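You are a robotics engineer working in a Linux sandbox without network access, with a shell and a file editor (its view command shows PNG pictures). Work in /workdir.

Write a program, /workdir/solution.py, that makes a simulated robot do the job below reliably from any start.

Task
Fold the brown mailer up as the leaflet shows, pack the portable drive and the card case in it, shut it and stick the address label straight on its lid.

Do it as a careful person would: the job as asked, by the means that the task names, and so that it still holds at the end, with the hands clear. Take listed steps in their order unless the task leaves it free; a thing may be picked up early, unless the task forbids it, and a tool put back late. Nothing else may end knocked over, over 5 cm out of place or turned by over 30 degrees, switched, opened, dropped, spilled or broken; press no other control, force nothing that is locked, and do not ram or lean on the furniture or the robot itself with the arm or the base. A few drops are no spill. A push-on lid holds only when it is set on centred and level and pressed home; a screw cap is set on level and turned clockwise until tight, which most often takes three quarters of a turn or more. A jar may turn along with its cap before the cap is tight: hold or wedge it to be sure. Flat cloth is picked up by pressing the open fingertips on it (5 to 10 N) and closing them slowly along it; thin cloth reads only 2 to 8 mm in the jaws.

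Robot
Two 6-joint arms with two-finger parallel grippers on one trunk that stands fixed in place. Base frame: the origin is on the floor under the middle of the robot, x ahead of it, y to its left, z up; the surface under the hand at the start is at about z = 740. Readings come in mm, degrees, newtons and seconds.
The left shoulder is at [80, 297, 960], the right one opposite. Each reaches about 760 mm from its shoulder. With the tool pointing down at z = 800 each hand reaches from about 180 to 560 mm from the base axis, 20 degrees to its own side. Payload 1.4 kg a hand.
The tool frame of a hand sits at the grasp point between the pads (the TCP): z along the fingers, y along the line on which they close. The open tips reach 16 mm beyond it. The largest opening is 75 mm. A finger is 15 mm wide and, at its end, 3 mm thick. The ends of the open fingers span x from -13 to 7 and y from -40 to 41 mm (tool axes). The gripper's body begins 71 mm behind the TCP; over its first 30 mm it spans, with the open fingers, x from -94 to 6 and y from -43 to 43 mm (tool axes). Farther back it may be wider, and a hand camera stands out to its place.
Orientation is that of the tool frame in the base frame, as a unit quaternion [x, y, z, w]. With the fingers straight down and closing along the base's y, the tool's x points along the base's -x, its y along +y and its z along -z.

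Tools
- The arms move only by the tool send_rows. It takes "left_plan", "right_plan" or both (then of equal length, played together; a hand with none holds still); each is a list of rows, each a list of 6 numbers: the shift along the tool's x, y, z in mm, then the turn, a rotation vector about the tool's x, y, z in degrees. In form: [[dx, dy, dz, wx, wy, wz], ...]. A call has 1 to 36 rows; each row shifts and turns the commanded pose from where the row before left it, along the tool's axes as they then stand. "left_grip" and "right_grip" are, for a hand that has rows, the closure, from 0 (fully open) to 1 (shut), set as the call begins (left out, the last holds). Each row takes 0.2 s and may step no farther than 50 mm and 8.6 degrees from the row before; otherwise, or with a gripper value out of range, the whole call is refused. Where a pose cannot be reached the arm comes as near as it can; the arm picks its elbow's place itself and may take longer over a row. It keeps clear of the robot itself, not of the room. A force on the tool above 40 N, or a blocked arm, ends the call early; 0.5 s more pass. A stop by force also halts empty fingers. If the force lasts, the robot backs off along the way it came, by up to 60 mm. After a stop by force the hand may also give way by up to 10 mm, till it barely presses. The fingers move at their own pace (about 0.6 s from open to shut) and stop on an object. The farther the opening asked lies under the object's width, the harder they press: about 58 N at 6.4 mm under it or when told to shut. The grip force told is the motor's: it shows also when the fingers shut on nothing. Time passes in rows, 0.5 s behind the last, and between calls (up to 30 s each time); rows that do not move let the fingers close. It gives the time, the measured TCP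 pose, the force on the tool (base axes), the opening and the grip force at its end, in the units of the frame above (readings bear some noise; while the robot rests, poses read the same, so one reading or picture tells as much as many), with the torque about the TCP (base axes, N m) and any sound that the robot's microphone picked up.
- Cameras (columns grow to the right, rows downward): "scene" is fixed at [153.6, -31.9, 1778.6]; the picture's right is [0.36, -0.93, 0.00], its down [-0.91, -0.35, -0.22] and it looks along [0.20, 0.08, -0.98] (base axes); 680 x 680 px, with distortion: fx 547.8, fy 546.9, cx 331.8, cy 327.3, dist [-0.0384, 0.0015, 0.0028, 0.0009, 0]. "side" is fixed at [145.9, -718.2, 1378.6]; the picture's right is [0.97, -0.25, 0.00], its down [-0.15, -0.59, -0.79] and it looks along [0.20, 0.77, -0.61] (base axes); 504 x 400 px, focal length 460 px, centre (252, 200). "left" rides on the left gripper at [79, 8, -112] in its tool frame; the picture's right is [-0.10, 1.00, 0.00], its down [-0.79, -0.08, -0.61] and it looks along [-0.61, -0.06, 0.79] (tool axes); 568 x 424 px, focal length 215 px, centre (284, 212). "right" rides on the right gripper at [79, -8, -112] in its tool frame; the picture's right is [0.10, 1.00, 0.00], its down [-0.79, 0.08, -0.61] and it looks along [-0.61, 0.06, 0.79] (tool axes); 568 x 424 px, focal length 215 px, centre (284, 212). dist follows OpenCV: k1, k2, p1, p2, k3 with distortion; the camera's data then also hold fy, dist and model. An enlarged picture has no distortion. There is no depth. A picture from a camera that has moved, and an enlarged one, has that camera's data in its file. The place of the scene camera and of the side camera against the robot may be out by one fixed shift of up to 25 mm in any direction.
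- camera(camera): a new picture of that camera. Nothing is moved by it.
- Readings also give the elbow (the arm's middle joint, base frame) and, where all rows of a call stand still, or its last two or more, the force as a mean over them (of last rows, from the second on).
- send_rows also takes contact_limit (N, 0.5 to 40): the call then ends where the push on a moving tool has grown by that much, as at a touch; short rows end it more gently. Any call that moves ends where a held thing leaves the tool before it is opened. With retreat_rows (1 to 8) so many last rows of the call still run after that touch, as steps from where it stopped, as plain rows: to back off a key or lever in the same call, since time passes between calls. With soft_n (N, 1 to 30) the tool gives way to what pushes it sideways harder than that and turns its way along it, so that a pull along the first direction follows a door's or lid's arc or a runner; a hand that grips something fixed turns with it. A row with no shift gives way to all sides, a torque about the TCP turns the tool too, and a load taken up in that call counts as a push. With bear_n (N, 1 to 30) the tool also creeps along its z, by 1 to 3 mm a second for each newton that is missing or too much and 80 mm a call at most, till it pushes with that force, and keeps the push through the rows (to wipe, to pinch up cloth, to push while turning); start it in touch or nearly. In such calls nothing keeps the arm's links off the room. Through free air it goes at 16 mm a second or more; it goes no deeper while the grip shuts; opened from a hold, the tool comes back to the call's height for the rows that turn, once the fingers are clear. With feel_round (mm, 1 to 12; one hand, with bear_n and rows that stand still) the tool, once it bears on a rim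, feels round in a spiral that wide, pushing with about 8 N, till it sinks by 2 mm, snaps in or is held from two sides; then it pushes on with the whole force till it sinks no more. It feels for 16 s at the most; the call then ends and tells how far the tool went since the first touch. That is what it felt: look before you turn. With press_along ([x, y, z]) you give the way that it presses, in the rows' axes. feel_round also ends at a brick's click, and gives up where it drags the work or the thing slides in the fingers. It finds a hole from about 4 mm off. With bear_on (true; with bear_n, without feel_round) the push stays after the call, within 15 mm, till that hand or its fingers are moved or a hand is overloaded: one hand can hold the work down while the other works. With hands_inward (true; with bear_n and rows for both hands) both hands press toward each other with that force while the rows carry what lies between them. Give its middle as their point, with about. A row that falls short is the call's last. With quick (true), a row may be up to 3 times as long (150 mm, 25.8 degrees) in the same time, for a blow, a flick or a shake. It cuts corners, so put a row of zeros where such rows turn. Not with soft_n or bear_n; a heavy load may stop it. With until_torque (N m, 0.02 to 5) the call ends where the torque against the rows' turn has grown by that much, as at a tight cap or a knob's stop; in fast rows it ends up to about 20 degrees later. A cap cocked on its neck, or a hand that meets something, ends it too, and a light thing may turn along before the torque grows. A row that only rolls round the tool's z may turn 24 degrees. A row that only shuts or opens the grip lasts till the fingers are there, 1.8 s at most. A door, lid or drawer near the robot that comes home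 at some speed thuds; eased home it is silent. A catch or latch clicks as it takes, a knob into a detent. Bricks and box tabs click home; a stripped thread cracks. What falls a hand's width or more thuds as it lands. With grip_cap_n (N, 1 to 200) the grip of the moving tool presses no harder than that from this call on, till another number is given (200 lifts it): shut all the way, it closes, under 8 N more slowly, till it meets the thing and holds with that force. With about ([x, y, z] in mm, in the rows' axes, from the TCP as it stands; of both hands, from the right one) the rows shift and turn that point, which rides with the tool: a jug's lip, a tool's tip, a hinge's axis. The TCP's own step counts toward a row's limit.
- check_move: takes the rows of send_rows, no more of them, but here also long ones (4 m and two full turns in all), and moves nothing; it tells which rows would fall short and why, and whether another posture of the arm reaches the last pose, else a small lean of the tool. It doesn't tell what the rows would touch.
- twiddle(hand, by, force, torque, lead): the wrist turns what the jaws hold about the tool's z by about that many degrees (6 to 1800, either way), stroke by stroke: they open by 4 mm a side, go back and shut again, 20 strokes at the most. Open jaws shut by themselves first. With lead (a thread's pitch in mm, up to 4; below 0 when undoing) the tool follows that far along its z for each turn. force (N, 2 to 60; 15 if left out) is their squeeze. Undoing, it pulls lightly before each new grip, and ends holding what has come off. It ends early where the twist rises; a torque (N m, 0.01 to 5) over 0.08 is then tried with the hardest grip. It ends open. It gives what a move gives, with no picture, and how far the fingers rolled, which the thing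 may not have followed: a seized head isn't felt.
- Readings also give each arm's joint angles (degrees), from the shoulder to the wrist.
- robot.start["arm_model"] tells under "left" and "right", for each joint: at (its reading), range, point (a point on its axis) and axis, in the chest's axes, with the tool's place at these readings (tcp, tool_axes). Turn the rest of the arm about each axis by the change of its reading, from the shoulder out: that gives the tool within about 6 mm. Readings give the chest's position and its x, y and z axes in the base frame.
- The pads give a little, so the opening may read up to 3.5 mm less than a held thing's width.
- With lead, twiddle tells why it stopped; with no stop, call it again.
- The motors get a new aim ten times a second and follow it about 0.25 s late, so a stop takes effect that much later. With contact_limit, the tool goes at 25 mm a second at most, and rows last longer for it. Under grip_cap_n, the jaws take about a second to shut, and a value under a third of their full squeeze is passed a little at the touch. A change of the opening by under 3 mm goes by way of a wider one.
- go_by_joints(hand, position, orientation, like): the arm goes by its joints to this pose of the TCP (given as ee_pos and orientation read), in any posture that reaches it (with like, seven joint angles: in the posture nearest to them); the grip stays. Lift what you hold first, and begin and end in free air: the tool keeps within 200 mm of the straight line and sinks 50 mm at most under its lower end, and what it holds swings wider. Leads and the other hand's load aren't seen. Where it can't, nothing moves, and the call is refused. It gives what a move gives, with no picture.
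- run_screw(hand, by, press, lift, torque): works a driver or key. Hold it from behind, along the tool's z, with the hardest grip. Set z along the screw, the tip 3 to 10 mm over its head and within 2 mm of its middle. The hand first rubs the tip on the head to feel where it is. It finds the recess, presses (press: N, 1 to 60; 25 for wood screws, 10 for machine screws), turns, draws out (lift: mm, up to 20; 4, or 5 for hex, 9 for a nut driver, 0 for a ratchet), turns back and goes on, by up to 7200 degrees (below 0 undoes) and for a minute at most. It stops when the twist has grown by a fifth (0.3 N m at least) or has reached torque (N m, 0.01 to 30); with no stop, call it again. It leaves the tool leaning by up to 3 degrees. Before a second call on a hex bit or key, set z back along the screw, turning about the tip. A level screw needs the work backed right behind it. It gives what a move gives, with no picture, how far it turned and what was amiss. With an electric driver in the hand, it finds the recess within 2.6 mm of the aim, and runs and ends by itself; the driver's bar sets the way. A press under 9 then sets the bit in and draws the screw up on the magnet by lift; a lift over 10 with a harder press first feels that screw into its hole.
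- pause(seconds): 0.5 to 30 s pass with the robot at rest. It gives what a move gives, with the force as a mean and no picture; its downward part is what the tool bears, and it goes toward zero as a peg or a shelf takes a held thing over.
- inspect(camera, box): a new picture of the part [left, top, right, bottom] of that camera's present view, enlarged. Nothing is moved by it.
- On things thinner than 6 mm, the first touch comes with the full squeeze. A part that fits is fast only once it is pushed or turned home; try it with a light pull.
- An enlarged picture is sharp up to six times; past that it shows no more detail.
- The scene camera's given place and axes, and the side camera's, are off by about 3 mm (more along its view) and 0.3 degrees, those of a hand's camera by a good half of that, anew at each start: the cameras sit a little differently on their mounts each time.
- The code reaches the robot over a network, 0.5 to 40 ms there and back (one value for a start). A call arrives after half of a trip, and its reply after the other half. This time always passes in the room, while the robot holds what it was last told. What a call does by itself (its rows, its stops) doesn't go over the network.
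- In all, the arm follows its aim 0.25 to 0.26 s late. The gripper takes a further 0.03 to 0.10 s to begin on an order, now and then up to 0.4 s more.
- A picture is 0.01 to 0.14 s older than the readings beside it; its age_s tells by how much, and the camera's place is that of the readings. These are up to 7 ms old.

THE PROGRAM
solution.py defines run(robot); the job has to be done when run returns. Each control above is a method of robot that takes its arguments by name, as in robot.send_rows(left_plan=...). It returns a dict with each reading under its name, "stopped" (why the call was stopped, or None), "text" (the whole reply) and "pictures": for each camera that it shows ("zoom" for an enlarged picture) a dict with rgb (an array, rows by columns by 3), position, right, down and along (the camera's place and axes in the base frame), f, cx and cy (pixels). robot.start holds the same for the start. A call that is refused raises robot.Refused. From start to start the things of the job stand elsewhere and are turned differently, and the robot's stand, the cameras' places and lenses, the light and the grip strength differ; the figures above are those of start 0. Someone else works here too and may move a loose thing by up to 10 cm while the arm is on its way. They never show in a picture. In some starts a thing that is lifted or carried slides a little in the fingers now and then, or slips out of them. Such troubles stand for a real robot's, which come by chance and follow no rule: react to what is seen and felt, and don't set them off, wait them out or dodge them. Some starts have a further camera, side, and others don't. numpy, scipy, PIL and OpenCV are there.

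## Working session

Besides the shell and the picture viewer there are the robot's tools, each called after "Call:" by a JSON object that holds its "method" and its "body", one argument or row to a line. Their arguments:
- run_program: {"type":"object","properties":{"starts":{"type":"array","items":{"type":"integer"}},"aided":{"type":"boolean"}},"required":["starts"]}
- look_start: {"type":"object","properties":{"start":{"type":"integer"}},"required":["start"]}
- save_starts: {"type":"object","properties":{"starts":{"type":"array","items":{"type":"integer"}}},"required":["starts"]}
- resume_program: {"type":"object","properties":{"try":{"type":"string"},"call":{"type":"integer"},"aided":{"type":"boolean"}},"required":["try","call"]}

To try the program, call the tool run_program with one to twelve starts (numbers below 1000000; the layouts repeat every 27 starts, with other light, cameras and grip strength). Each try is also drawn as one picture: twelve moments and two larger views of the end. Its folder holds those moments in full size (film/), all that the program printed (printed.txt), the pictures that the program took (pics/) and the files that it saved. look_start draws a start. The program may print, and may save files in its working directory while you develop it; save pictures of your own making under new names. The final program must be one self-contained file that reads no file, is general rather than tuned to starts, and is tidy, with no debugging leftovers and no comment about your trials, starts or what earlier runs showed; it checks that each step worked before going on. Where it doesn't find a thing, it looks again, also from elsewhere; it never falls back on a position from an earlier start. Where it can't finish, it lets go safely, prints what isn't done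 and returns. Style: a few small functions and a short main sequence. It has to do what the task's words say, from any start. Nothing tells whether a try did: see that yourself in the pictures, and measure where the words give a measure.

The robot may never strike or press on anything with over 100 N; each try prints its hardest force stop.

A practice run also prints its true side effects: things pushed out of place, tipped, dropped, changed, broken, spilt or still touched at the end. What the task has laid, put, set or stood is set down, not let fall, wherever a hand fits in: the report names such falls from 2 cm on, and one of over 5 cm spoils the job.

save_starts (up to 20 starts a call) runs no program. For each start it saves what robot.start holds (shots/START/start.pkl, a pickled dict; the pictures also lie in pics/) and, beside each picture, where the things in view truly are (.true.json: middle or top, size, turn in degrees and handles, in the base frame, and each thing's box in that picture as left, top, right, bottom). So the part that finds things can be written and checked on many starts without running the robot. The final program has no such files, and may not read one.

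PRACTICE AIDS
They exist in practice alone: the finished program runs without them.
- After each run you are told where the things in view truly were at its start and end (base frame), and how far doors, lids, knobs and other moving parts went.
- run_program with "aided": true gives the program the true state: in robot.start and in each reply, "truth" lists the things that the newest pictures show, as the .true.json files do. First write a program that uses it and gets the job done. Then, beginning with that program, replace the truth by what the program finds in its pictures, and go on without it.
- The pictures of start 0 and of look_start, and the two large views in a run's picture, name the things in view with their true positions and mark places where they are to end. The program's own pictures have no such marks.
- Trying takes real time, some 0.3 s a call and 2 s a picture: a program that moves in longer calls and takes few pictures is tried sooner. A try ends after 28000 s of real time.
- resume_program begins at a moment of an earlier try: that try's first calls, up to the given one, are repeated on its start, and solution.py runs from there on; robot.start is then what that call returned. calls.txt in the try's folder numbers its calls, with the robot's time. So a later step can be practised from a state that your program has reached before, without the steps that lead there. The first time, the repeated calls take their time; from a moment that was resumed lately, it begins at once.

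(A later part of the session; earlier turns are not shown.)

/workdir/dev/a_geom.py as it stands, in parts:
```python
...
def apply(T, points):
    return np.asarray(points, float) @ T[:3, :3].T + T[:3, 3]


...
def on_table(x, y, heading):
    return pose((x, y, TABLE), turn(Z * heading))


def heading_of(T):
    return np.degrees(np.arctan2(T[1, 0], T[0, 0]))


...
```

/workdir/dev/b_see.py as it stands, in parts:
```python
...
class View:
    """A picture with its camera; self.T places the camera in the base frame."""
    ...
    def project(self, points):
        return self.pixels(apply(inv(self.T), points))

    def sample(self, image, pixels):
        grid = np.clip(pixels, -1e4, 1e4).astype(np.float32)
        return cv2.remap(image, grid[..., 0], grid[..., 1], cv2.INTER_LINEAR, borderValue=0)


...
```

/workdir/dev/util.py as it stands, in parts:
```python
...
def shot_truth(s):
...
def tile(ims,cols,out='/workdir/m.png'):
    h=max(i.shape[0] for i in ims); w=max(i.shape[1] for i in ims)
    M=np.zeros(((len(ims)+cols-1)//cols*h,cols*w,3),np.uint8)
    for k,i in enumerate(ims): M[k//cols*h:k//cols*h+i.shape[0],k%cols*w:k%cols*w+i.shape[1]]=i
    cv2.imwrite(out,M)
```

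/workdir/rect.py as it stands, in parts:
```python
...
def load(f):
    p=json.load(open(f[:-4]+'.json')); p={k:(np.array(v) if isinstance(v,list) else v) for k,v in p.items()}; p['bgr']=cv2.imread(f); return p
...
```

```bash
cd /workdir && cat dev/lib0.py dev/util.py t.py mont.py rect.py; cat dev/e5.py
```

```text
import numpy as np, cv2, pickle, time
from scipy.spatial.transform import Rotation as Rot
np.set_printoptions(precision=1, suppress=True, linewidth=200)
X, Y, Z = np.eye(3)
def rot(axis, deg): return Rot.from_rotvec(np.radians(deg) * np.array(axis, float) / np.linalg.norm(axis)).as_matrix()
def rvec(R): return np.degrees(Rot.from_matrix(R).as_rotvec())
def unit(v): v = np.array(v, float); return v / np.linalg.norm(v)
DOWN = np.diag([-1., 1, -1])
def frame(z, x):
    z = unit(z); x = unit(np.array(x, float) - z * (z @ np.array(x, float))); return np.stack([x, np.cross(z, x), z], 1)
def proj(p, P):
    d = np.array(P, float) - p['position']; z = d @ p['along']; x = d @ p['right'] / z; y = d @ p['down'] / z
    if 'dist' in p:
        k1, k2, p1, p2, k3 = p['dist']; r = x * x + y * y; g = 1 + k1 * r + k2 * r * r + k3 * r ** 3
        x, y = x * g + 2 * p1 * x * y + p2 * (r + 2 * x * x), y * g + p1 * (r + 2 * y * y) + 2 * p2 * x * y
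    return np.stack([p['cx'] + p['f'] * x, p['cy'] + p.get('fy', p['f']) * y], -1)
class Rig:
    def __init__(s, robot):
        s.robot = robot; s.r = robot.start; s.n = 0
        s.cmd = {h: s.pose(h) for h in ('left', 'right')}
        s.cams = dict(robot.start['pictures'])
    def pose(s, h): return np.array(s.r[h + '_ee_pos']), Rot.from_quat(s.r[h + '_orientation']).as_matrix()
    def rows(s, h, way, step, turn=8):
        p, R = s.cmd[h]; out = []
        for p2, R2 in way:
            R2 = R if R2 is None else R2; p2 = np.array(p2, float)
            w = rvec(R.T @ R2); n = max(1, int(np.ceil(max(np.linalg.norm(p2 - p) / step, np.linalg.norm(w) / turn))))
            d = (p2 - p) / n
            for i in range(n):
                out.append([*map(float, R.T @ d), *map(float, w / n)]); R = R @ Rot.from_rotvec(np.radians(w / n)).as_matrix()
            p = p2
        s.cmd[h] = (p, R); return out
    def go(s, step=30, still=0, grip=None, **kw):
        ways = {h: kw.pop(h) for h in ('left', 'right') if h in kw}
        plans = {h: s.rows(h, w, step) + [[0.] * 6] * still for h, w in ways.items()}
        n = max(map(len, plans.values()))
        for h in plans: plans[h] += [[0.] * 6] * (n - len(plans[h]))
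        for i in range(0, n, 36):
            a = {h + '_plan': plans[h][i:i + 36] for h in plans}
            if grip is not None: a.update({h + '_grip': float(grip) for h in plans})
            s.r = s.robot.send_rows(**a, **kw); s.n += 1
            for l in s.r['text'].split('\n'):
                if not l.startswith(('time_s','left_','right_','chest','left joints allow','right joints allow')) and 'mean' not in l: print('  TXT',s.n,l[:300])
            if s.r['stopped']:
                print('STOPPED', s.r['stopped'])
                for h in plans: s.cmd[h] = s.pose(h)
                break
        return s.r
    def jump(s, h, p, R):
        s.r = s.robot.go_by_joints(hand=h, position=[float(v) for v in p], orientation=Rot.from_matrix(R).as_quat().tolist()); s.n += 1
        s.cmd[h] = (np.array(p, float), R)
    def say(s, h, tag=''):
        p, R = s.pose(h); c, C = s.cmd[h]
        print(s.n, tag, h[0], 'p', p, 'err', p - c, rvec(R @ C.T), 'F', np.array(s.r[h + '_wrist_force']), 'w', s.r[h + '_grip_width'], 'q', np.array(s.r[h + '_joint angles'])[[0, 1, 3, 4, 5, 6]].round())
    def zoom(s, cam, P, mm):
        p = s.cams[cam]; u = proj(p, P); h = mm * p['f'] / ((np.array(P) - p['position']) @ p['along']); H, W = p['rgb'].shape[:2]
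        s.n += 1
        return s.robot.inspect(camera=cam, box=[max(0, int(u[0] - h)), max(0, int(u[1] - h * H / W)), min(W, int(u[0] + h)), min(H, int(u[1] + h * H / W))])
def angles(r):
    return ' '.join('%s=%.0f' % (''.join(w[0] for w in t['name'].split()[2:]), t['now']) for t in sorted(r.get('truth', []), key=lambda t: t['name']) if 'now' in t and 'mailer' in t['name'])
def thing(r, name): return next((t for t in r.get('truth', []) if t['name'] == name), None)

def ik(h,p,R):
    sg=1 if h=='left' else -1
    w=np.array(p)-166.3*R[:,2]-44.2*R[:,0]-[60,300*sg,960]
    a=np.arctan2(w[1],w[0]); e=np.array([np.cos(a),np.sin(a),0]); n=np.cross(Z,e)
    z=R[:,2]; d=unit(z-n*(z@n))
    w4=w-70.5*d
    r=w4@e-20; hh=w4[2]; L=np.hypot(r,hh)
    return a,e,n,d,r,hh,L
import json,glob,pickle,sys,os
np.set_printoptions(precision=1, suppress=True, linewidth=200)
def loadpic(f):
    p=json.load(open(f[:-4]+'.json')); p={k:(np.array(v) if isinstance(v,list) else v) for k,v in p.items()}; p['rgb']=cv2.imread(f)[...,::-1].copy(); return p
def true_box(things):
    seen={t['name']:t for t in things}
    m=seen['brown mailer']; a=m['yaw']+90; A=[];B=[]
    return on_table(*m['centre'][:2],a)
def shot_truth(s):
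    th=[]
    for f in glob.glob(f'/workdir/shots/{s}/pics/*.true.json'): th+=json.load(open(f))['things']
    seen={t['name']:t for t in th}
    C={'back wall':(93.2,0),'front wall':(-92.7,0),'lid':(184.5,0)}
    for s_,n in ((1,'left '),(-1,'right ')):
        C.update({n+'back ear':(91.7,122.5*s_),n+'front ear':(-91.7,122.5*s_),n+'inner wall':(0,199.1*s_),n+'outer wall':(0,130*s_),n+'wall top':(0,164.9*s_),n+'lid wing':(185.8,110.2*s_)})
    A=[(0,0)];B=[seen['brown mailer']['centre'][:2]]
    for k,v in C.items():
        if 'brown mailer '+k in seen: A.append(v);B.append(seen['brown mailer '+k]['centre'][:2])
    A=np.array(A,float);B=np.array(B);a=A-A.mean(0);b=B-B.mean(0)
    h=np.degrees(np.arctan2(np.sum(a[:,0]*b[:,1]-a[:,1]*b[:,0]),np.sum(a*b)))
    c=B.mean(0)-turn(Z*h)[:2,:2]@A.mean(0)
    return on_table(*c,h),seen
def draw(view,T,angles,im=None,col=(0,255,0),scale=1):
    im=cv2.resize(view.rgb[...,::-1].copy(),None,fx=scale,fy=scale,interpolation=cv2.INTER_CUBIC) if im is None else im
    poses=folded(angles)
    for n,p in PANELS.items():
        q=(view.pixels(apply(T@poses[n],p[3]))+.5)*scale-.5
        cv2.polylines(im,[(np.clip(q,-5000,5000)*16).astype(np.int32)],True,col,1,cv2.LINE_AA,4)
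    return im
def tile(ims,cols,out='/workdir/m.png'):
    h=max(i.shape[0] for i in ims); w=max(i.shape[1] for i in ims)
    M=np.zeros(((len(ims)+cols-1)//cols*h,cols*w,3),np.uint8)
    for k,i in enumerate(ims): M[k//cols*h:k//cols*h+i.shape[0],k%cols*w:k%cols*w+i.shape[1]]=i
    cv2.imwrite(out,M)
for f in ('a_geom','b_see','util'): exec(open(f'/workdir/dev/{f}.py').read())
import time
ims=[]
for s in range(16):
    B,_=shot_truth(s); d=pickle.load(open(f'shots/{s}/start.pkl','rb'))
    for h in ('left','right'):
        v=View(d['pictures'][h]); tcp=np.array(d[h+'_ee_pos'])
        v.clear[185:]=0; v.clear[185:270,:110]=1; v.clear[185:270,450:]=1; v.clear[185:270,240:330]=1
        model=lambda x:([inv(pose(x[:3])@about(tcp,x[3:])@v.T)@B],{})
        t=time.time(); x,C,q=fit_outline([v],model,[6,6,6,3,3,3],(20,14,8,4,3,2))
        if q>0.2: print(s,h,x,np.sqrt(np.diag(C)),round(q,2),round(time.time()-t,2))
        if h=='right' and s<4: ims.append(draw(v,model(x)[0][0],{},draw(v,model(x*0)[0][0],{},col=(0,0,255))))
tile(ims,2)
import sys,cv2,numpy as np
def mont(files,out,cols,scale=1.0):
    ims=[cv2.imread(f) for f in files]
    ims=[cv2.resize(i,None,fx=scale,fy=scale,interpolation=cv2.INTER_AREA if scale<1 else cv2.INTER_CUBIC) for i in ims]
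    h=max(i.shape[0] for i in ims); w=max(i.shape[1] for i in ims)
    rows=(len(ims)+cols-1)//cols
    M=np.zeros((rows*h,cols*w,3),np.uint8)
    for k,i in enumerate(ims):
        cv2.putText(i,'/'.join(files[k].split('/')[-3:]).replace('pics/','')[-32:],(3,14),0,0.45,(0,255,255),1)
        M[k//cols*h:k//cols*h+i.shape[0],k%cols*w:k%cols*w+i.shape[1]]=i
    cv2.imwrite(out,M)
if __name__=='__main__':
    mont(sys.argv[4:],sys.argv[1],int(sys.argv[2]),float(sys.argv[3]))
import json,cv2,numpy as np,sys
def load(f):
    p=json.load(open(f[:-4]+'.json')); p={k:(np.array(v) if isinstance(v,list) else v) for k,v in p.items()}; p['bgr']=cv2.imread(f); return p
def proj(p,P):
    d=P-p['position']; z=d@p['along']; x=d@p['right']/z; y=d@p['down']/z
    if 'dist' in p:
        k1,k2,p1,p2,k3=p['dist']; r=x*x+y*y; g=1+k1*r+k2*r*r+k3*r**3
        x,y=x*g+2*p1*x*y+p2*(r+2*x*x),y*g+p1*(r+2*y*y)+2*p2*x*y
    return np.stack([p['cx']+p['f']*x,p['cy']+p.get('fy',p['f'])*y],-1)
def rect(p,c,yaw,z,u0,u1,v0,v1,s):
    a=np.radians(yaw); U=np.array([np.cos(a),np.sin(a),0]); V=np.array([-np.sin(a),np.cos(a),0])
    uu,vv=np.meshgrid(np.arange(u1,u0,-1/s),np.arange(v1,v0,-1/s),indexing='ij')
    P=np.array([c[0],c[1],z])+uu[...,None]*U+vv[...,None]*V
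    q=proj(p,P).astype(np.float32)
    return cv2.remap(p['bgr'],q[...,0],q[...,1],cv2.INTER_CUBIC)
if __name__=='__main__':
    p=load('runs/004_start2/pics/003_zoom.png')
    s=2.5
    im=rect(p,(403,4),-24,743,-140,320,-250,250,s)
    im=cv2.convertScaleAbs(im,alpha=1.6)
    for u in range(-140,321,20):
        y=int((320-u)*s); cv2.line(im,(0,y),(12,y),(0,255,255)); cv2.putText(im,str(u),(14,y+4),0,0.4,(0,255,255))
    for v in range(-240,241,20):
        x=int((250-v)*s); cv2.line(im,(x,0),(x,12),(0,255,255)); cv2.putText(im,str(v),(x-12,24),0,0.35,(0,255,255))
    for u in range(-140,321,20):
        for v in range(-240,241,20): cv2.circle(im,(int((250-v)*s),int((320-u)*s)),1,(255,0,0),-1)
    cv2.imwrite('m.png',im)
def run(robot):
    import os
    print(os.getcwd(), os.path.exists('/workdir/runs/014_start10'), os.listdir('.'), list(robot.start['pictures']))
    g=Rig(robot)
    c=np.array([396.,-44,740]); M=np.eye(3)
    W=lambda u,v,z: c+M@np.array([u,v,z],float)
    def look(tag,cam='right'):
        r=robot.camera(camera=cam); g.n+=1; m=thing(r,'brown mailer'); print('   ',g.n,tag,[(t['name'][13:],t['now']) for t in r['truth'] if abs(t.get('now',0))>3],m and (m['centre'],m['yaw'],m['tilt']))
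    off=np.array([0,0,16.])
    T=lambda u,v,z,R: (W(u,v,z)-R@off,R)
    def Rr(t): return M@rot(X,t)@DOWN
    def arc(a,r,o=4): return (-92,-95-r*np.cos(np.radians(a))-o*np.sin(np.radians(a)),1+r*np.sin(np.radians(a))-o*np.cos(np.radians(a)))
    g.go(right=[T(-92,-170,40,Rr(45))],grip=1)
    g.go(right=[T(-92,-165,5,Rr(45)),T(-92,-145,5,Rr(45))],step=10)
    tl=lambda a: np.interp(a,[0,60,120,170],[45,45,30,20])
    a0=15
    for a in (60,90,110,130,150,170):
        g.go(right=[T(*arc(b,48),Rr(tl(b))) for b in range(a0+5,a+1,5)],step=10); look('held')
        a0=int(a*0.35//5*5)
        g.go(right=[T(*arc(b,48),Rr(tl(b))) for b in range(a-5,a0-1,-5)],step=10); look('free')
    robot.pause(seconds=20); look('later')
```

View /workdir/start0/pics/000_scene.png

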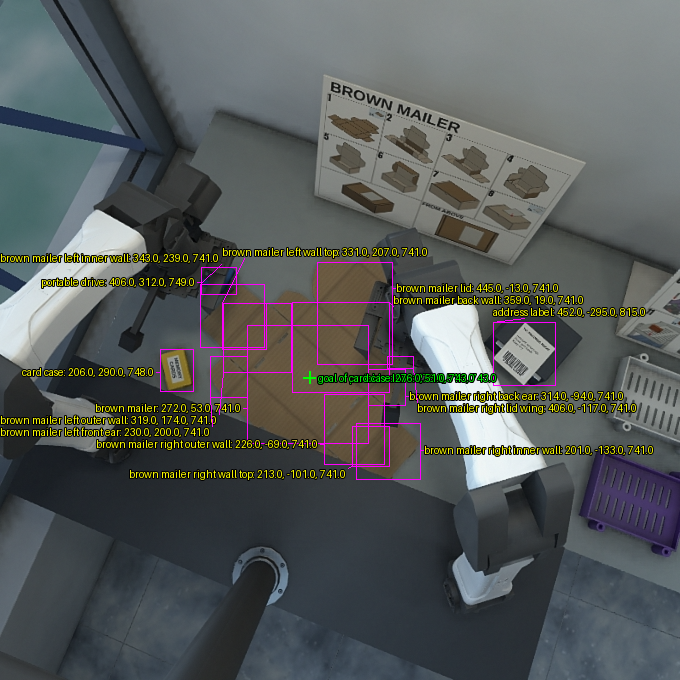

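```bash
cd /workdir && ls runs/003_start0/pics runs/004_start2/pics runs/005_start10/pics runs/012_start10/pics runs/013_start14/pics runs/014_start10/pics | head -120; cat shots/0/pics/*scene.true.json | python3 -c "
import json,sys
d=json.load(sys.stdin)
for k,v in d.items():
    if k!='things': print(k,v)
for t in d['things']: print(t)
"
```

```text
runs/003_start0/pics:
000_left.json
000_left.png
000_right.json
000_right.png
000_scene.json
000_scene.png
000_side.json
000_side.png
003_zoom.json
003_zoom.png
004_zoom.json
004_zoom.png
005_zoom.json
005_zoom.png
006_zoom.json
006_zoom.png
007_zoom.json
007_zoom.png
008_zoom.json
008_zoom.png
009_zoom.json
009_zoom.png
010_scene.json
010_scene.png

runs/004_start2/pics:
000_left.json
000_left.png
000_right.json
000_right.png
000_scene.json
000_scene.png
000_side.json
000_side.png
003_zoom.json
003_zoom.png
004_zoom.json
004_zoom.png
005_zoom.json
005_zoom.png
006_zoom.json
006_zoom.png
008_zoom.json
008_zoom.png
009_zoom.json
009_zoom.png
010_right.json
010_right.png

runs/005_start10/pics:
000_left.json
000_left.png
000_right.json
000_right.png
000_scene.json
000_scene.png
000_side.json
000_side.png

runs/012_start10/pics:
000_left.json
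000_left.png
000_right.json
000_right.png
000_scene.json
000_scene.png
000_side.json
000_side.png
008_side.json
008_side.png
011_side.json
011_side.png
013_side.json
013_side.png
016_side.json
016_side.png
018_side.json
018_side.png
021_side.json
021_side.png
023_side.json
023_side.png
026_side.json
026_side.png
029_side.json
029_side.png
031_side.json
031_side.png
034_side.json
034_side.png
035_zoom.json
035_zoom.png

runs/013_start14/pics:
000_left.json
000_left.png
000_right.json
000_right.png
000_scene.json
000_scene.png
000_side.json
000_side.png
008_zoom.json
008_zoom.png
010_zoom.json
010_zoom.png
013_zoom.json
013_zoom.png
015_zoom.json
015_zoom.png
017_side.json
017_side.png
022_side.json
022_side.png
024_side.json
024_side.png
027_side.json
027_side.png
029_side.json
time_s 0.0
{'name': 'brown mailer', 'centre': [272.0, 53.0, 741.0], 'size': [196.0, 123.0, 3.0], 'yaw': -111.0, 'tilt': 0, 'foot_top_z': [740.0, 743.0], 'box': [247, 325, 368, 443]}
{'name': 'portable drive', 'centre': [406.0, 312.0, 749.0], 'size': [92.0, 54.0, 18.0], 'yaw': -96.0, 'tilt': 0, 'foot_top_z': [740.0, 758.0], 'box': [201, 267, 236, 294]}
{'name': 'brown mailer inside', 'top': [276.0, 51.0, 743.0], 'size': [152.0, 96.0], 'yaw': -111.0}
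{'name': 'card case', 'centre': [206.0, 290.0, 748.0], 'size': [72.0, 46.0, 17.0], 'yaw': -143.0, 'tilt': 0, 'foot_top_z': [740.0, 757.0], 'box': [160, 349, 193, 391]}
{'name': 'address label', 'centre': [452.0, -295.0, 815.0], 'size': [70.0, 90.0, 0.0], 'yaw': -113.0, 'tilt': 0, 'foot_top_z': [814.0, 816.0], 'box': [493, 322, 555, 385]}
{'name': 'brown mailer right back ear', 'centre': [314.0, -94.0, 741.0], 'handles': [[303.0, -114.0, 741.0]], 'moves': 'turns', 'axis': [-0.93, 0.36, 0.0], 'pivot': [326.0, -70.0, 741.0], 'now': 0.0, 'shut_open': [90.0, 0.0], 'box': [368, 369, 405, 405]}
{'name': 'brown mailer left inner wall', 'centre': [343.0, 239.0, 741.0], 'handles': [[352.0, 260.0, 741.0]], 'moves': 'turns', 'axis': [0.93, -0.36, 0.0], 'pivot': [332.0, 210.0, 741.0], 'now': 0.0, 'shut_open': [90.0, 0.0], 'box': [200, 284, 264, 347]}
{'name': 'brown mailer left wall top', 'centre': [331.0, 207.0, 741.0], 'moves': 'turns', 'axis': [0.93, -0.36, 0.0], 'pivot': [330.0, 203.0, 741.0], 'now': 0.0, 'shut_open': [90.0, 0.0], 'box': [222, 303, 266, 349]}
{'name': 'brown mailer left outer wall', 'centre': [319.0, 174.0, 741.0], 'moves': 'turns', 'axis': [0.93, -0.36, 0.0], 'pivot': [307.0, 144.0, 741.0], 'now': 0.0, 'shut_open': [90.0, 0.0], 'box': [223, 303, 291, 372]}
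{'name': 'brown mailer right lid wing', 'centre': [406.0, -117.0, 741.0], 'handles': [[410.0, -142.0, 741.0]], 'moves': 'turns', 'axis': [-0.93, 0.36, 0.0], 'pivot': [412.0, -94.0, 741.0], 'now': 0.0, 'shut_open': [90.0, 0.0], 'box': [387, 356, 413, 368]}
{'name': 'brown mailer left front ear', 'centre': [230.0, 200.0, 741.0], 'handles': [[242.0, 219.0, 741.0]], 'moves': 'turns', 'axis': [0.93, -0.36, 0.0], 'pivot': [219.0, 175.0, 741.0], 'now': -0.0, 'shut_open': [90.0, 0.0], 'box': [210, 356, 247, 397]}
{'name': 'brown mailer right outer wall', 'centre': [226.0, -69.0, 741.0], 'moves': 'turns', 'axis': [-0.93, 0.36, 0.0], 'pivot': [237.0, -39.0, 741.0], 'now': 0.0, 'shut_open': [90.0, 0.0], 'box': [324, 394, 384, 464]}
{'name': 'brown mailer back wall', 'centre': [359.0, 19.0, 741.0], 'moves': 'turns', 'axis': [-0.36, -0.93, 0.0], 'pivot': [330.0, 31.0, 741.0], 'now': -0.0, 'shut_open': [90.0, 0.0], 'box': [292, 302, 389, 392]}
{'name': 'brown mailer right wall top', 'centre': [213.0, -101.0, 741.0], 'moves': 'turns', 'axis': [-0.93, 0.36, 0.0], 'pivot': [215.0, -98.0, 741.0], 'now': 0.0, 'shut_open': [90.0, 0.0], 'box': [352, 426, 389, 466]}
{'name': 'brown mailer lid', 'centre': [445.0, -13.0, 741.0], 'moves': 'turns', 'axis': [-0.36, -0.93, 0.0], 'pivot': [389.0, 8.0, 741.0], 'now': -0.0, 'shut_open': [90.0, 0.0], 'box': [317, 262, 392, 364]}
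{'name': 'brown mailer right inner wall', 'centre': [201.0, -133.0, 741.0], 'handles': [[193.0, -155.0, 741.0]], 'moves': 'turns', 'axis': [-0.93, 0.36, 0.0], 'pivot': [212.0, -104.0, 741.0], 'now': 0.0, 'shut_open': [90.0, 0.0], 'box': [356, 423, 420, 479]}
```

```bash
cd /workdir && python3 mont.py m.png 2 1 runs/003_start0/pics/00[3-8]_zoom.png
```

```text
(no output)
```

View /workdir/m.png

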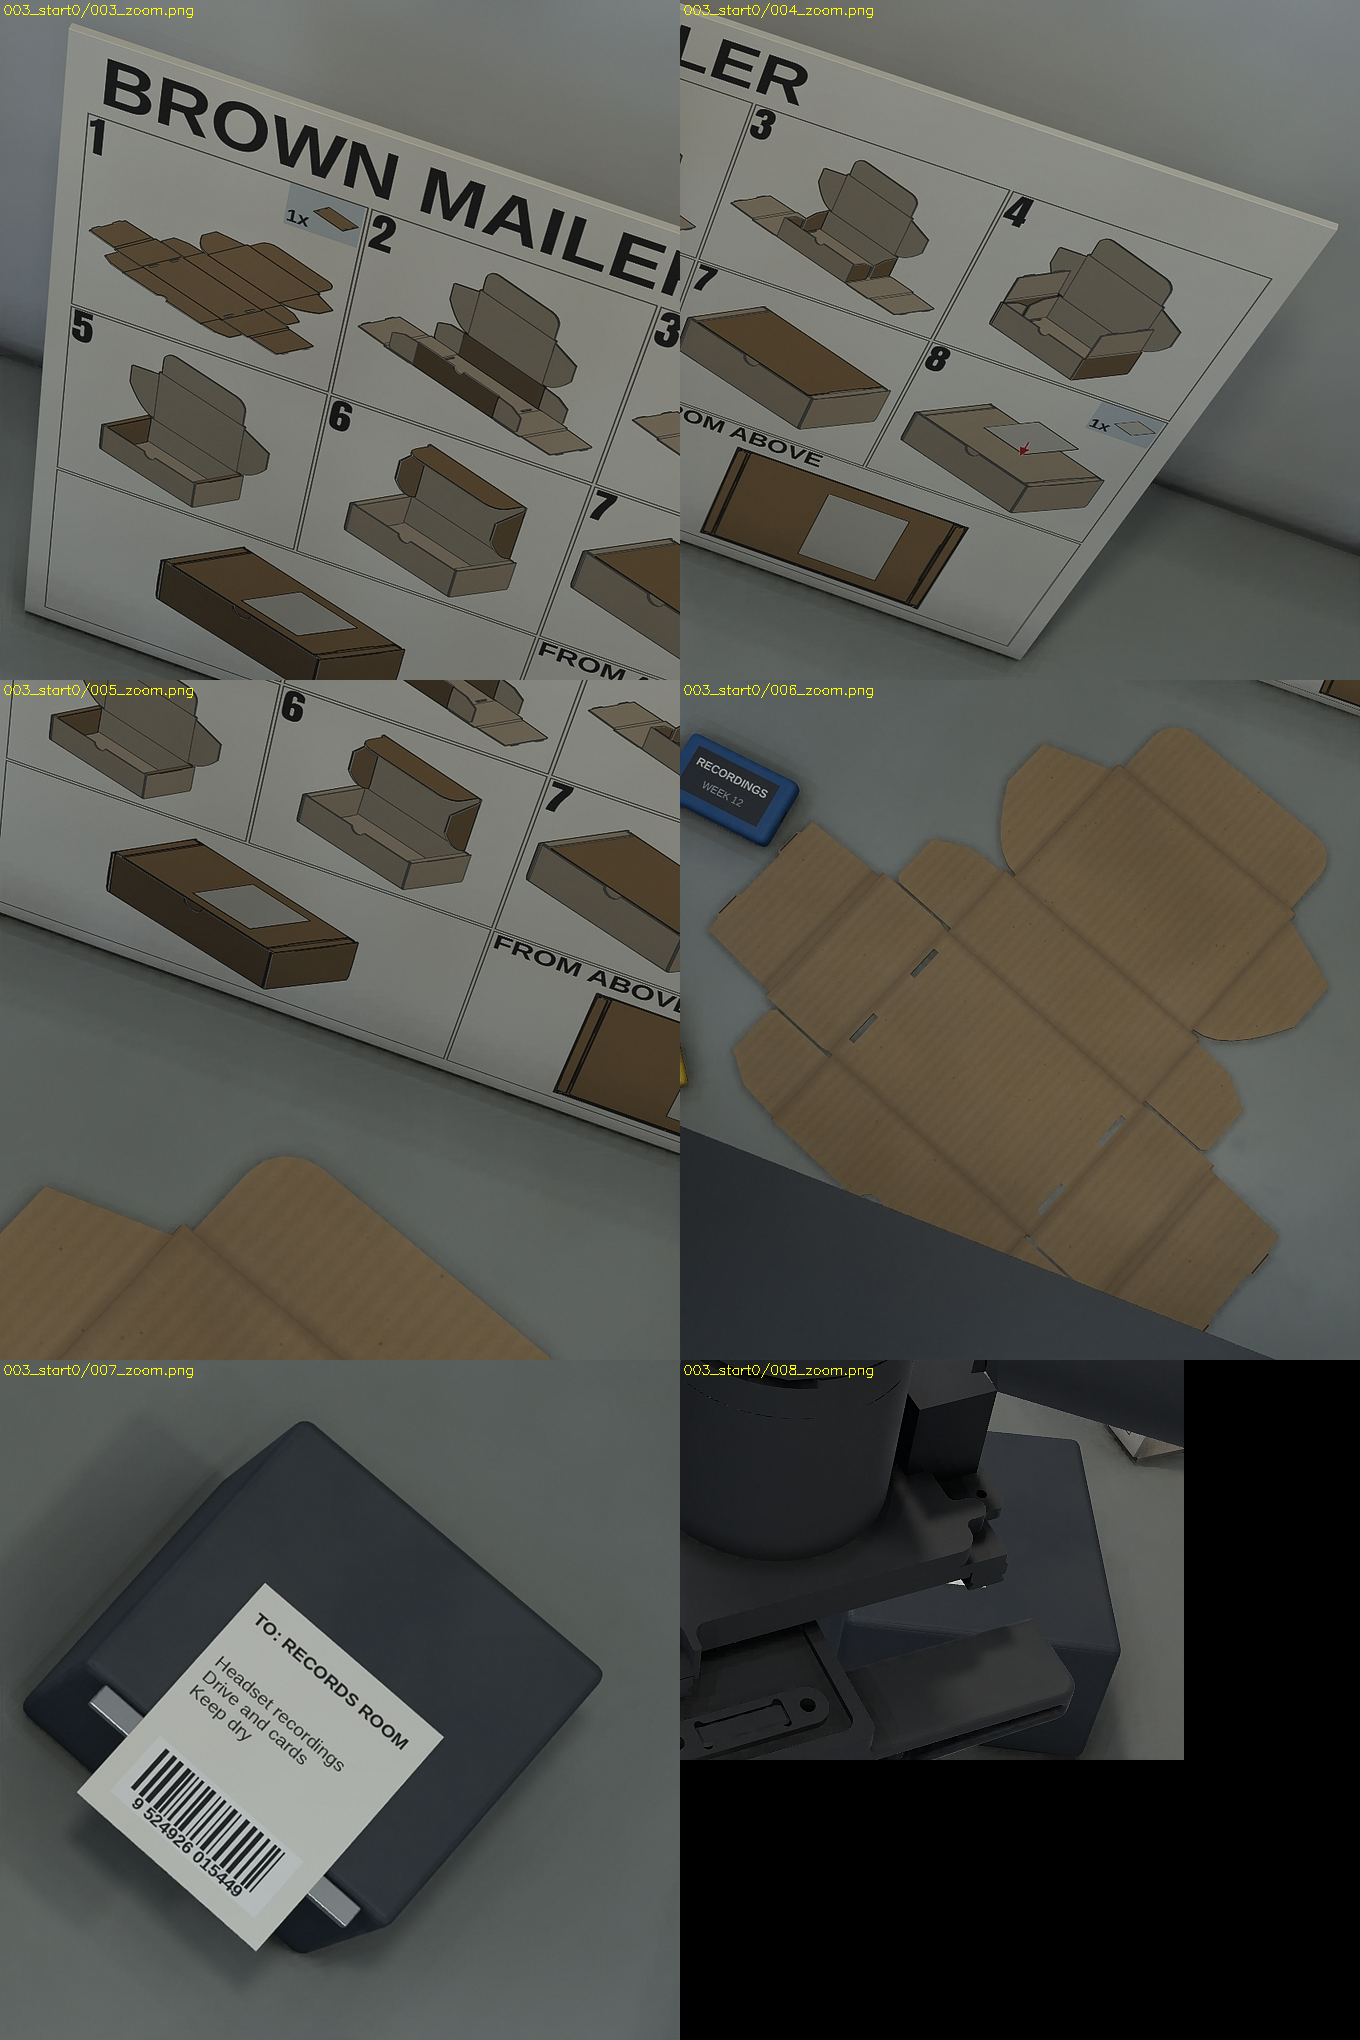

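```bash
cd /workdir && cat tab.py && cat > t.py <<'EOF'
for f in ('a_geom','b_see','util'): exec(open(f'/workdir/dev/{f}.py').read())
ims=[]
for s in range(27):
    B,seen=shot_truth(s)
    if s+27<40:
        for k,v in shot_truth(s+27)[1].items(): seen.setdefault(k,v)
    im=np.full((290,400,3),255,np.uint8); sc=1/3
    px=lambda P:np.stack([200-P[...,1]*sc,290-(P[...,0]-50)*sc],-1).astype(np.int32)
    for x in range(100,901,100): cv2.line(im,(0,int(290-(x-50)*sc)),(400,int(290-(x-50)*sc)),(225,225,225))
    for y in range(-600,601,100): cv2.line(im,(int(200-y*sc),0),(int(200-y*sc),290),(225,225,225) if y else (150,150,150))
    for n,p in PANELS.items(): cv2.polylines(im,[px(apply(B,p[3]))],True,(0,80,160))
    out=f'{s} box {B[:2,3]} {heading_of(B):.0f}'
    for k,t in seen.items():
        if k.startswith('brown') or 'size' not in t or 'centre' not in t: continue
        a,b=t['size'][:2]; T=on_table(*t['centre'][:2],t['yaw'])
        cv2.polylines(im,[px(apply(T,[[a/2,b/2,0],[-a/2,b/2,0],[-a/2,-b/2,0],[a/2,-b/2,0]]))],True,(255,0,0),2)
        if 'label' in k:
            cv2.polylines(im,[px(apply(T,[[60,97,0],[-60,97,0],[-60,-21,0],[60,-21,0]]))],True,(0,0,0),2)
        out+=f" | {k[:5]} {t['centre'][:2]} {t['yaw']}"
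    print(out)
    cv2.putText(im,str(s),(5,15),0,0.5,(0,0,0)); ims.append(im)
tile(ims,5)
EOF
python3 t.py
```

```text
import json,sys,pickle,numpy as np
for s in range(40):
    seen={}
    for c in ['scene','side','left','right']:
        try:
            for t in json.load(open(f'shots/{s}/pics/000_{c}.true.json'))['things']:
                seen[t['name']]=t
        except FileNotFoundError: pass
    d=pickle.load(open(f'shots/{s}/start.pkl','rb'))
    o=f'{s:2d} '
    for n in ['brown mailer','portable drive','card case','address label']:
        t=seen.get(n)
        o+=(' | '+' '.join('%4d'%v for v in t['centre'])+' s'+','.join('%d'%v for v in t['size'])+' y%4d'%t['yaw']) if t else ' | -'
    print(o, d['pictures']['scene']['position'].round(), d['chest position'], [n for n in seen if 'brown mailer' not in n and n not in ('portable drive','card case','address label')])
0 box [272.1  52.8] -21 | porta [406.0, 312.0] -96.0 | card  [206.0, 290.0] -143.0 | addre [452.0, -295.0] -113.0
1 box [343.7 -10.8] -30 | porta [437.0, 258.0] 163.0 | card  [556.0, 289.0] 151.0 | addre [480.0, -385.0] -72.0
2 box [402.8   3.9] -24 | porta [400.0, 346.0] -39.0 | card  [639.0, 327.0] -47.0 | addre [447.0, -313.0] -59.0 | purpl [385.0, -530.0] 0.0 | yello [335.0, -686.0] -90.0 | label [479.0, -293.0] -59.0 | white [570.0, -530.0] 0.0 | green [335.0, -762.0] -90.0
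3 box [ 402.6 -113.1] -14 | porta [542.0, 182.0] 175.0 | card  [433.0, 234.0] 1.0 | addre [520.0, -426.0] -100.0
4 box [378.1 -70. ] 6 | porta [368.0, 294.0] -139.0 | card  [547.0, 204.0] -45.0 | addre [530.0, -338.0] -78.0
5 box [ 280.9 -129. ] 1 | porta [320.0, 276.0] -84.0 | card  [411.0, 79.0] 82.0 | addre [379.0, -441.0] -84.0
6 box [291.1 -68. ] 7 | porta [287.0, 225.0] 56.0 | card  [484.0, 177.0] -31.0 | addre [428.0, -402.0] -70.0
7 box [273.2 -29.8] 34 | porta [301.0, 253.0] -35.0 | card  [461.0, 330.0] -52.0 | addre [419.0, -412.0] -104.0
8 box [ 425.4 -101.1] -25 | porta [513.0, 216.0] -132.0 | card  [627.0, 162.0] -90.0 | addre [444.0, -459.0] -61.0
9 box [392.4 158.3] -26 | porta [354.0, 428.0] -162.0 | card  [674.0, 297.0] -25.0 | addre [420.0, -326.0] -66.0
10 box [396.6 -44.1] -0 | porta [362.0, 283.0] -15.0 | card  [584.0, 210.0] 147.0 | addre [527.0, -394.0] -88.0
11 box [416.2 -70.9] 22 | porta [424.0, 233.0] 61.0 | card  [323.0, 293.0] 60.0 | addre [595.0, -437.0] -61.0
12 box [ 380.8 -164.9] 25 | porta [399.0, 198.0] -52.0 | card  [540.0, 107.0] -118.0 | addre [569.0, -391.0] -92.0
13 box [ 353.4 -157.9] -6 | porta [575.0, 100.0] -40.0 | card  [331.0, 190.0] 18.0 | addre [415.0, -452.0] -112.0
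14 box [462. -17.] 3 | porta [465.0, 260.0] 18.0 | card  [666.0, 205.0] -58.0 | addre [607.0, -422.0] -118.0
15 box [367.7 -24.8] 1 | porta [479.0, 281.0] 64.0 | card  [354.0, 359.0] 172.0 | addre [379.0, -401.0] -73.0
16 box [317.1  56. ] -2 | porta [606.0, 262.0] -62.0 | card  [496.0, 349.0] -157.0 | addre [505.0, -278.0] -106.0
17 box [ 376.9 -102. ] 10 | porta [297.0, 257.0] 34.0 | card  [523.0, 148.0] 61.0 | addre [476.0, -432.0] -92.0
18 box [ 281.8 -119.4] -5 | porta [401.0, 221.0] 125.0 | card  [289.0, 329.0] 128.0 | addre [491.0, -303.0] -124.0
19 box [341.  -98.5] 11 | porta [513.0, 307.0] 43.0 | card  [434.0, 203.0] 22.0 | addre [488.0, -336.0] -98.0 | label [526.0, -341.0] -98.0
20 box [412.4 -21.8] 13 | porta [405.0, 276.0] 18.0 | card  [615.0, 345.0] -71.0 | addre [522.0, -383.0] -91.0
21 box [402.9  47.5] -34 | porta [409.0, 285.0] -118.0 | card  [567.0, 292.0] 13.0 | addre [542.0, -365.0] -58.0
22 box [ 321.1 -112.7] 26 | porta [279.0, 159.0] 173.0 | card  [492.0, 266.0] 137.0 | addre [415.0, -512.0] -77.0
23 box [ 363.4 -160.7] 3 | porta [282.0, 264.0] 84.0 | card  [442.0, 268.0] -168.0 | addre [477.0, -413.0] -85.0
24 box [ 224. -161.] 0 | porta [224.0, 128.0] -130.0 | card  [488.0, 110.0] 178.0 | addre [342.0, -538.0] -62.0
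25 box [ 282.8 -101.6] 21 | porta [305.0, 259.0] -114.0 | card  [430.0, 191.0] -58.0 | addre [393.0, -465.0] -115.0
26 box [270.  -78.2] -13 | porta [247.0, 194.0] -140.0 | card  [506.0, 100.0] -31.0 | addre [460.0, -423.0] -70.0
```

View /workdir/m.png

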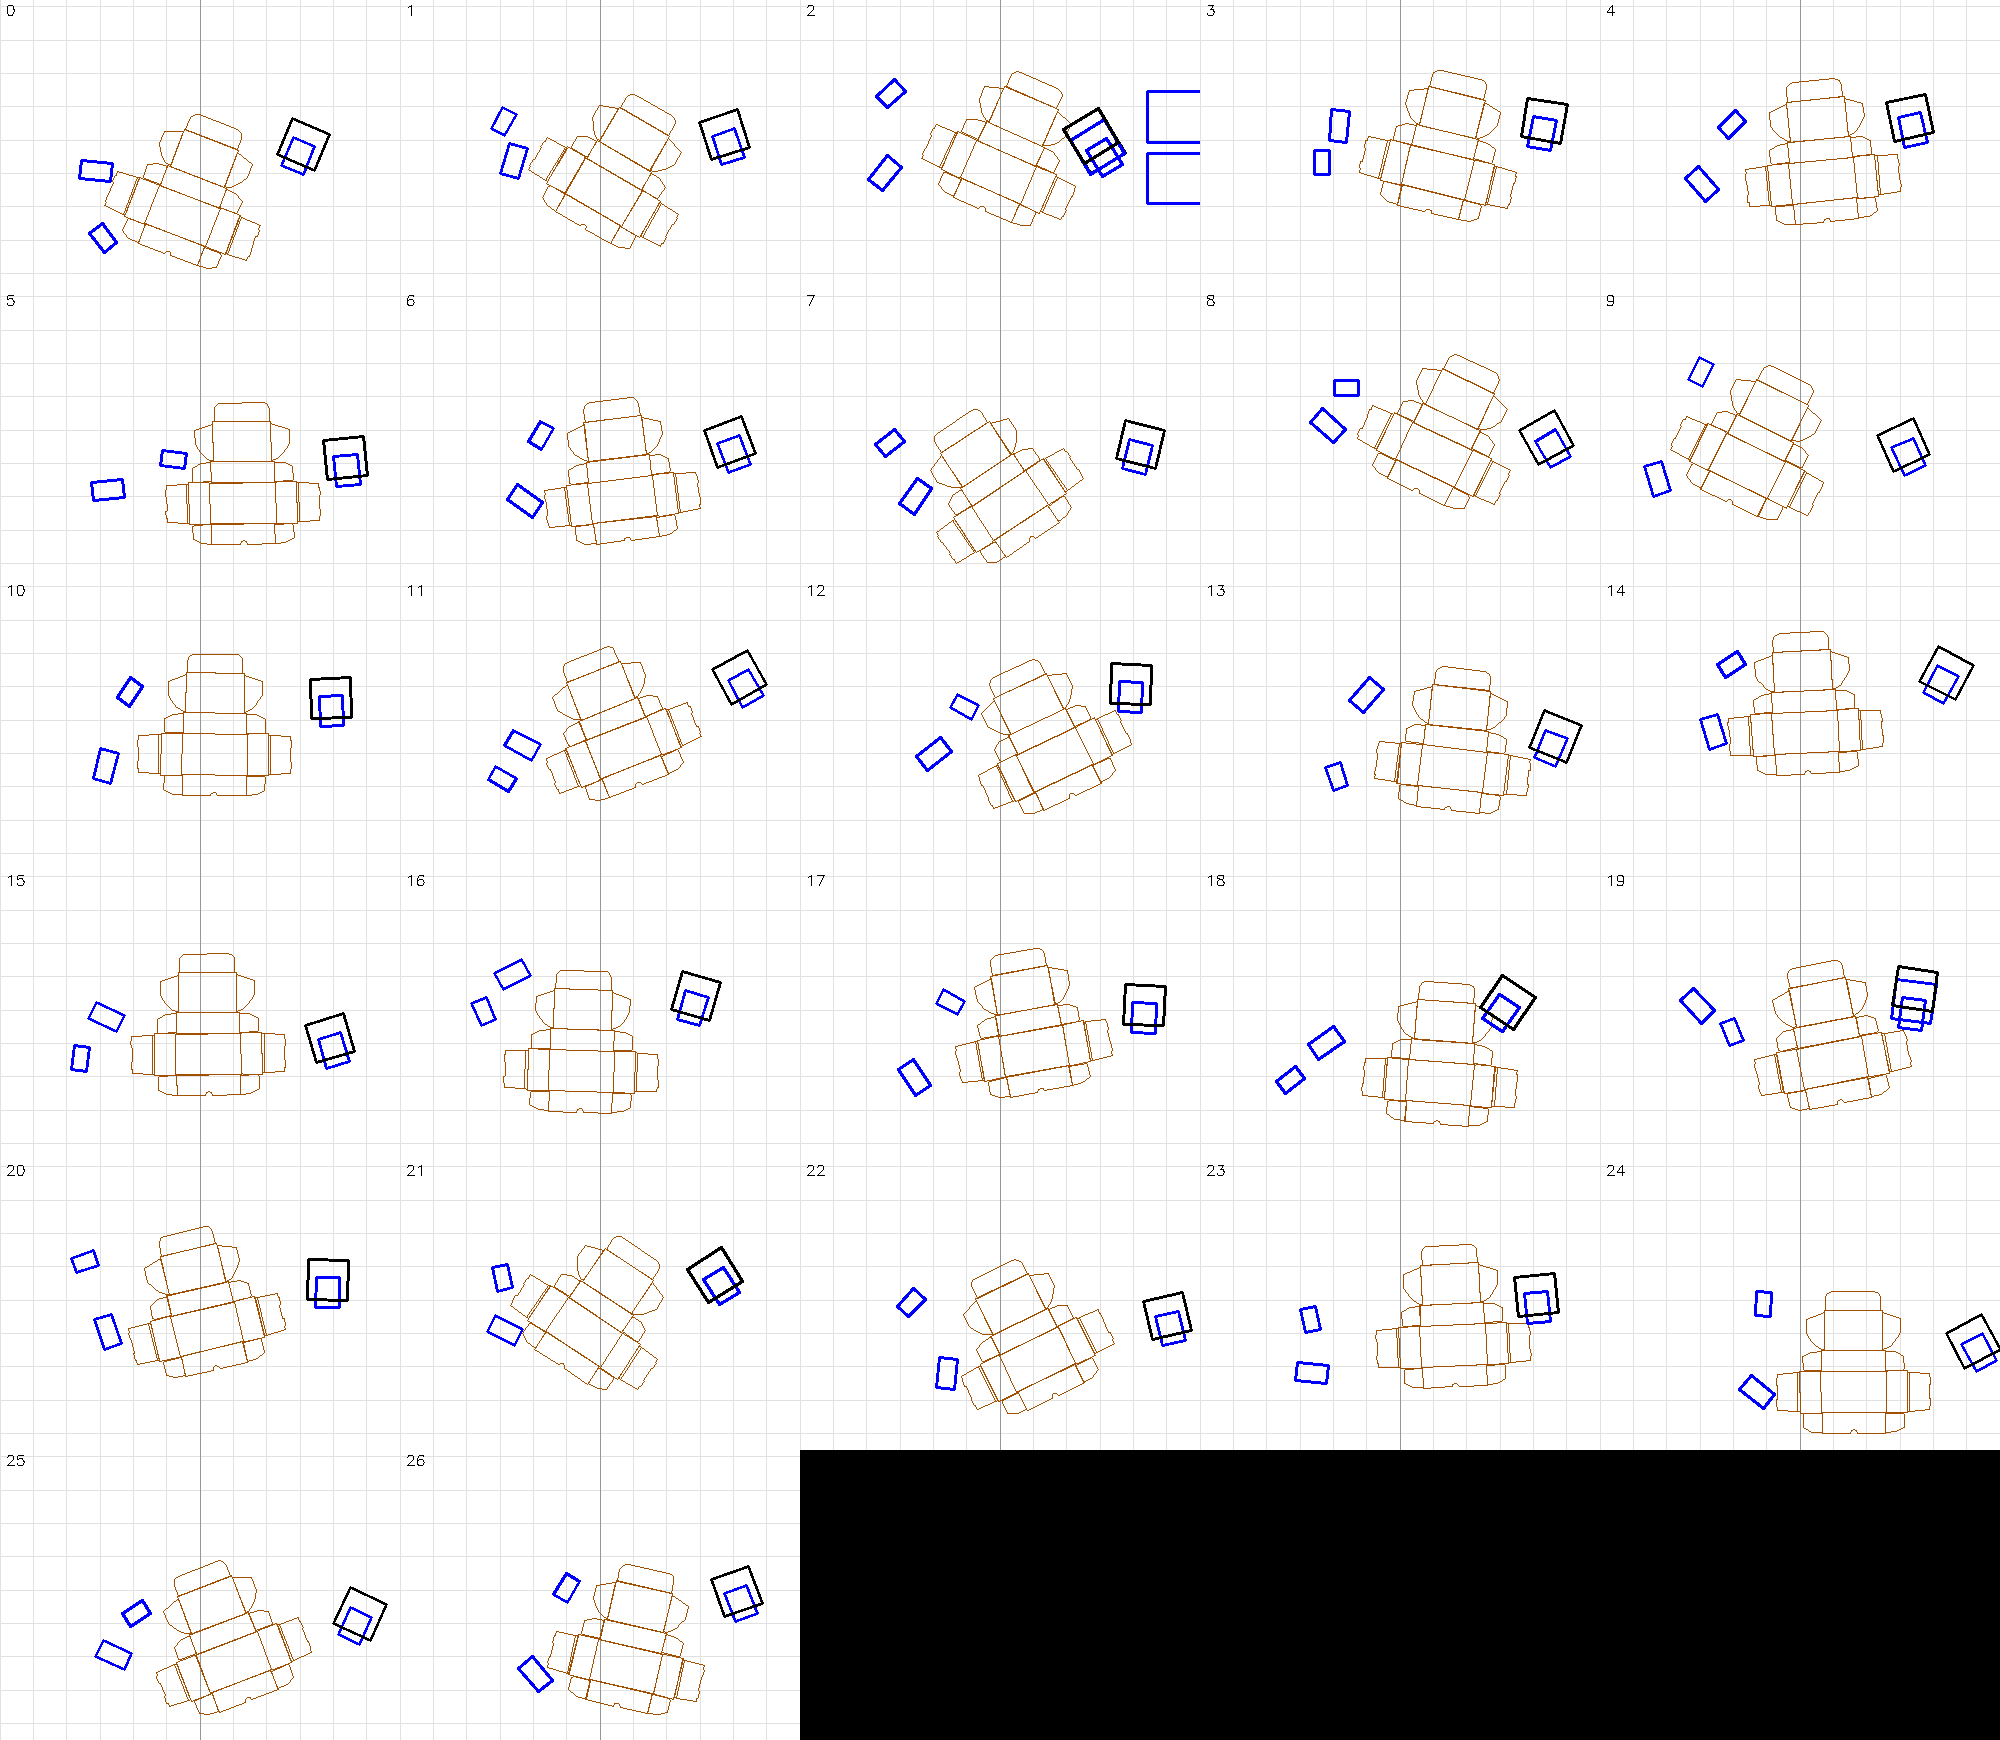

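```bash
cd /workdir && cat > t.py <<'EOF'
for f in ('a_geom','b_see','util'): exec(open(f'/workdir/dev/{f}.py').read())
ims=[]
for s in range(27):
    d=pickle.load(open(f'shots/{s}/start.pkl','rb')); v=View(d['pictures']['scene'])
    xx,yy=np.meshgrid(np.arange(950,50,-3.5),np.arange(700,-700,-3.5),indexing='ij')
    im=v.sample(v.rgb[...,::-1].copy(),v.project(np.stack([xx,yy,xx*0+740],-1)))
    cv2.putText(im,str(s),(5,15),0,0.5,(0,255,255)); ims.append(im)
tile(ims,5)
EOF
python3 t.py
```

```text
(no output)
```

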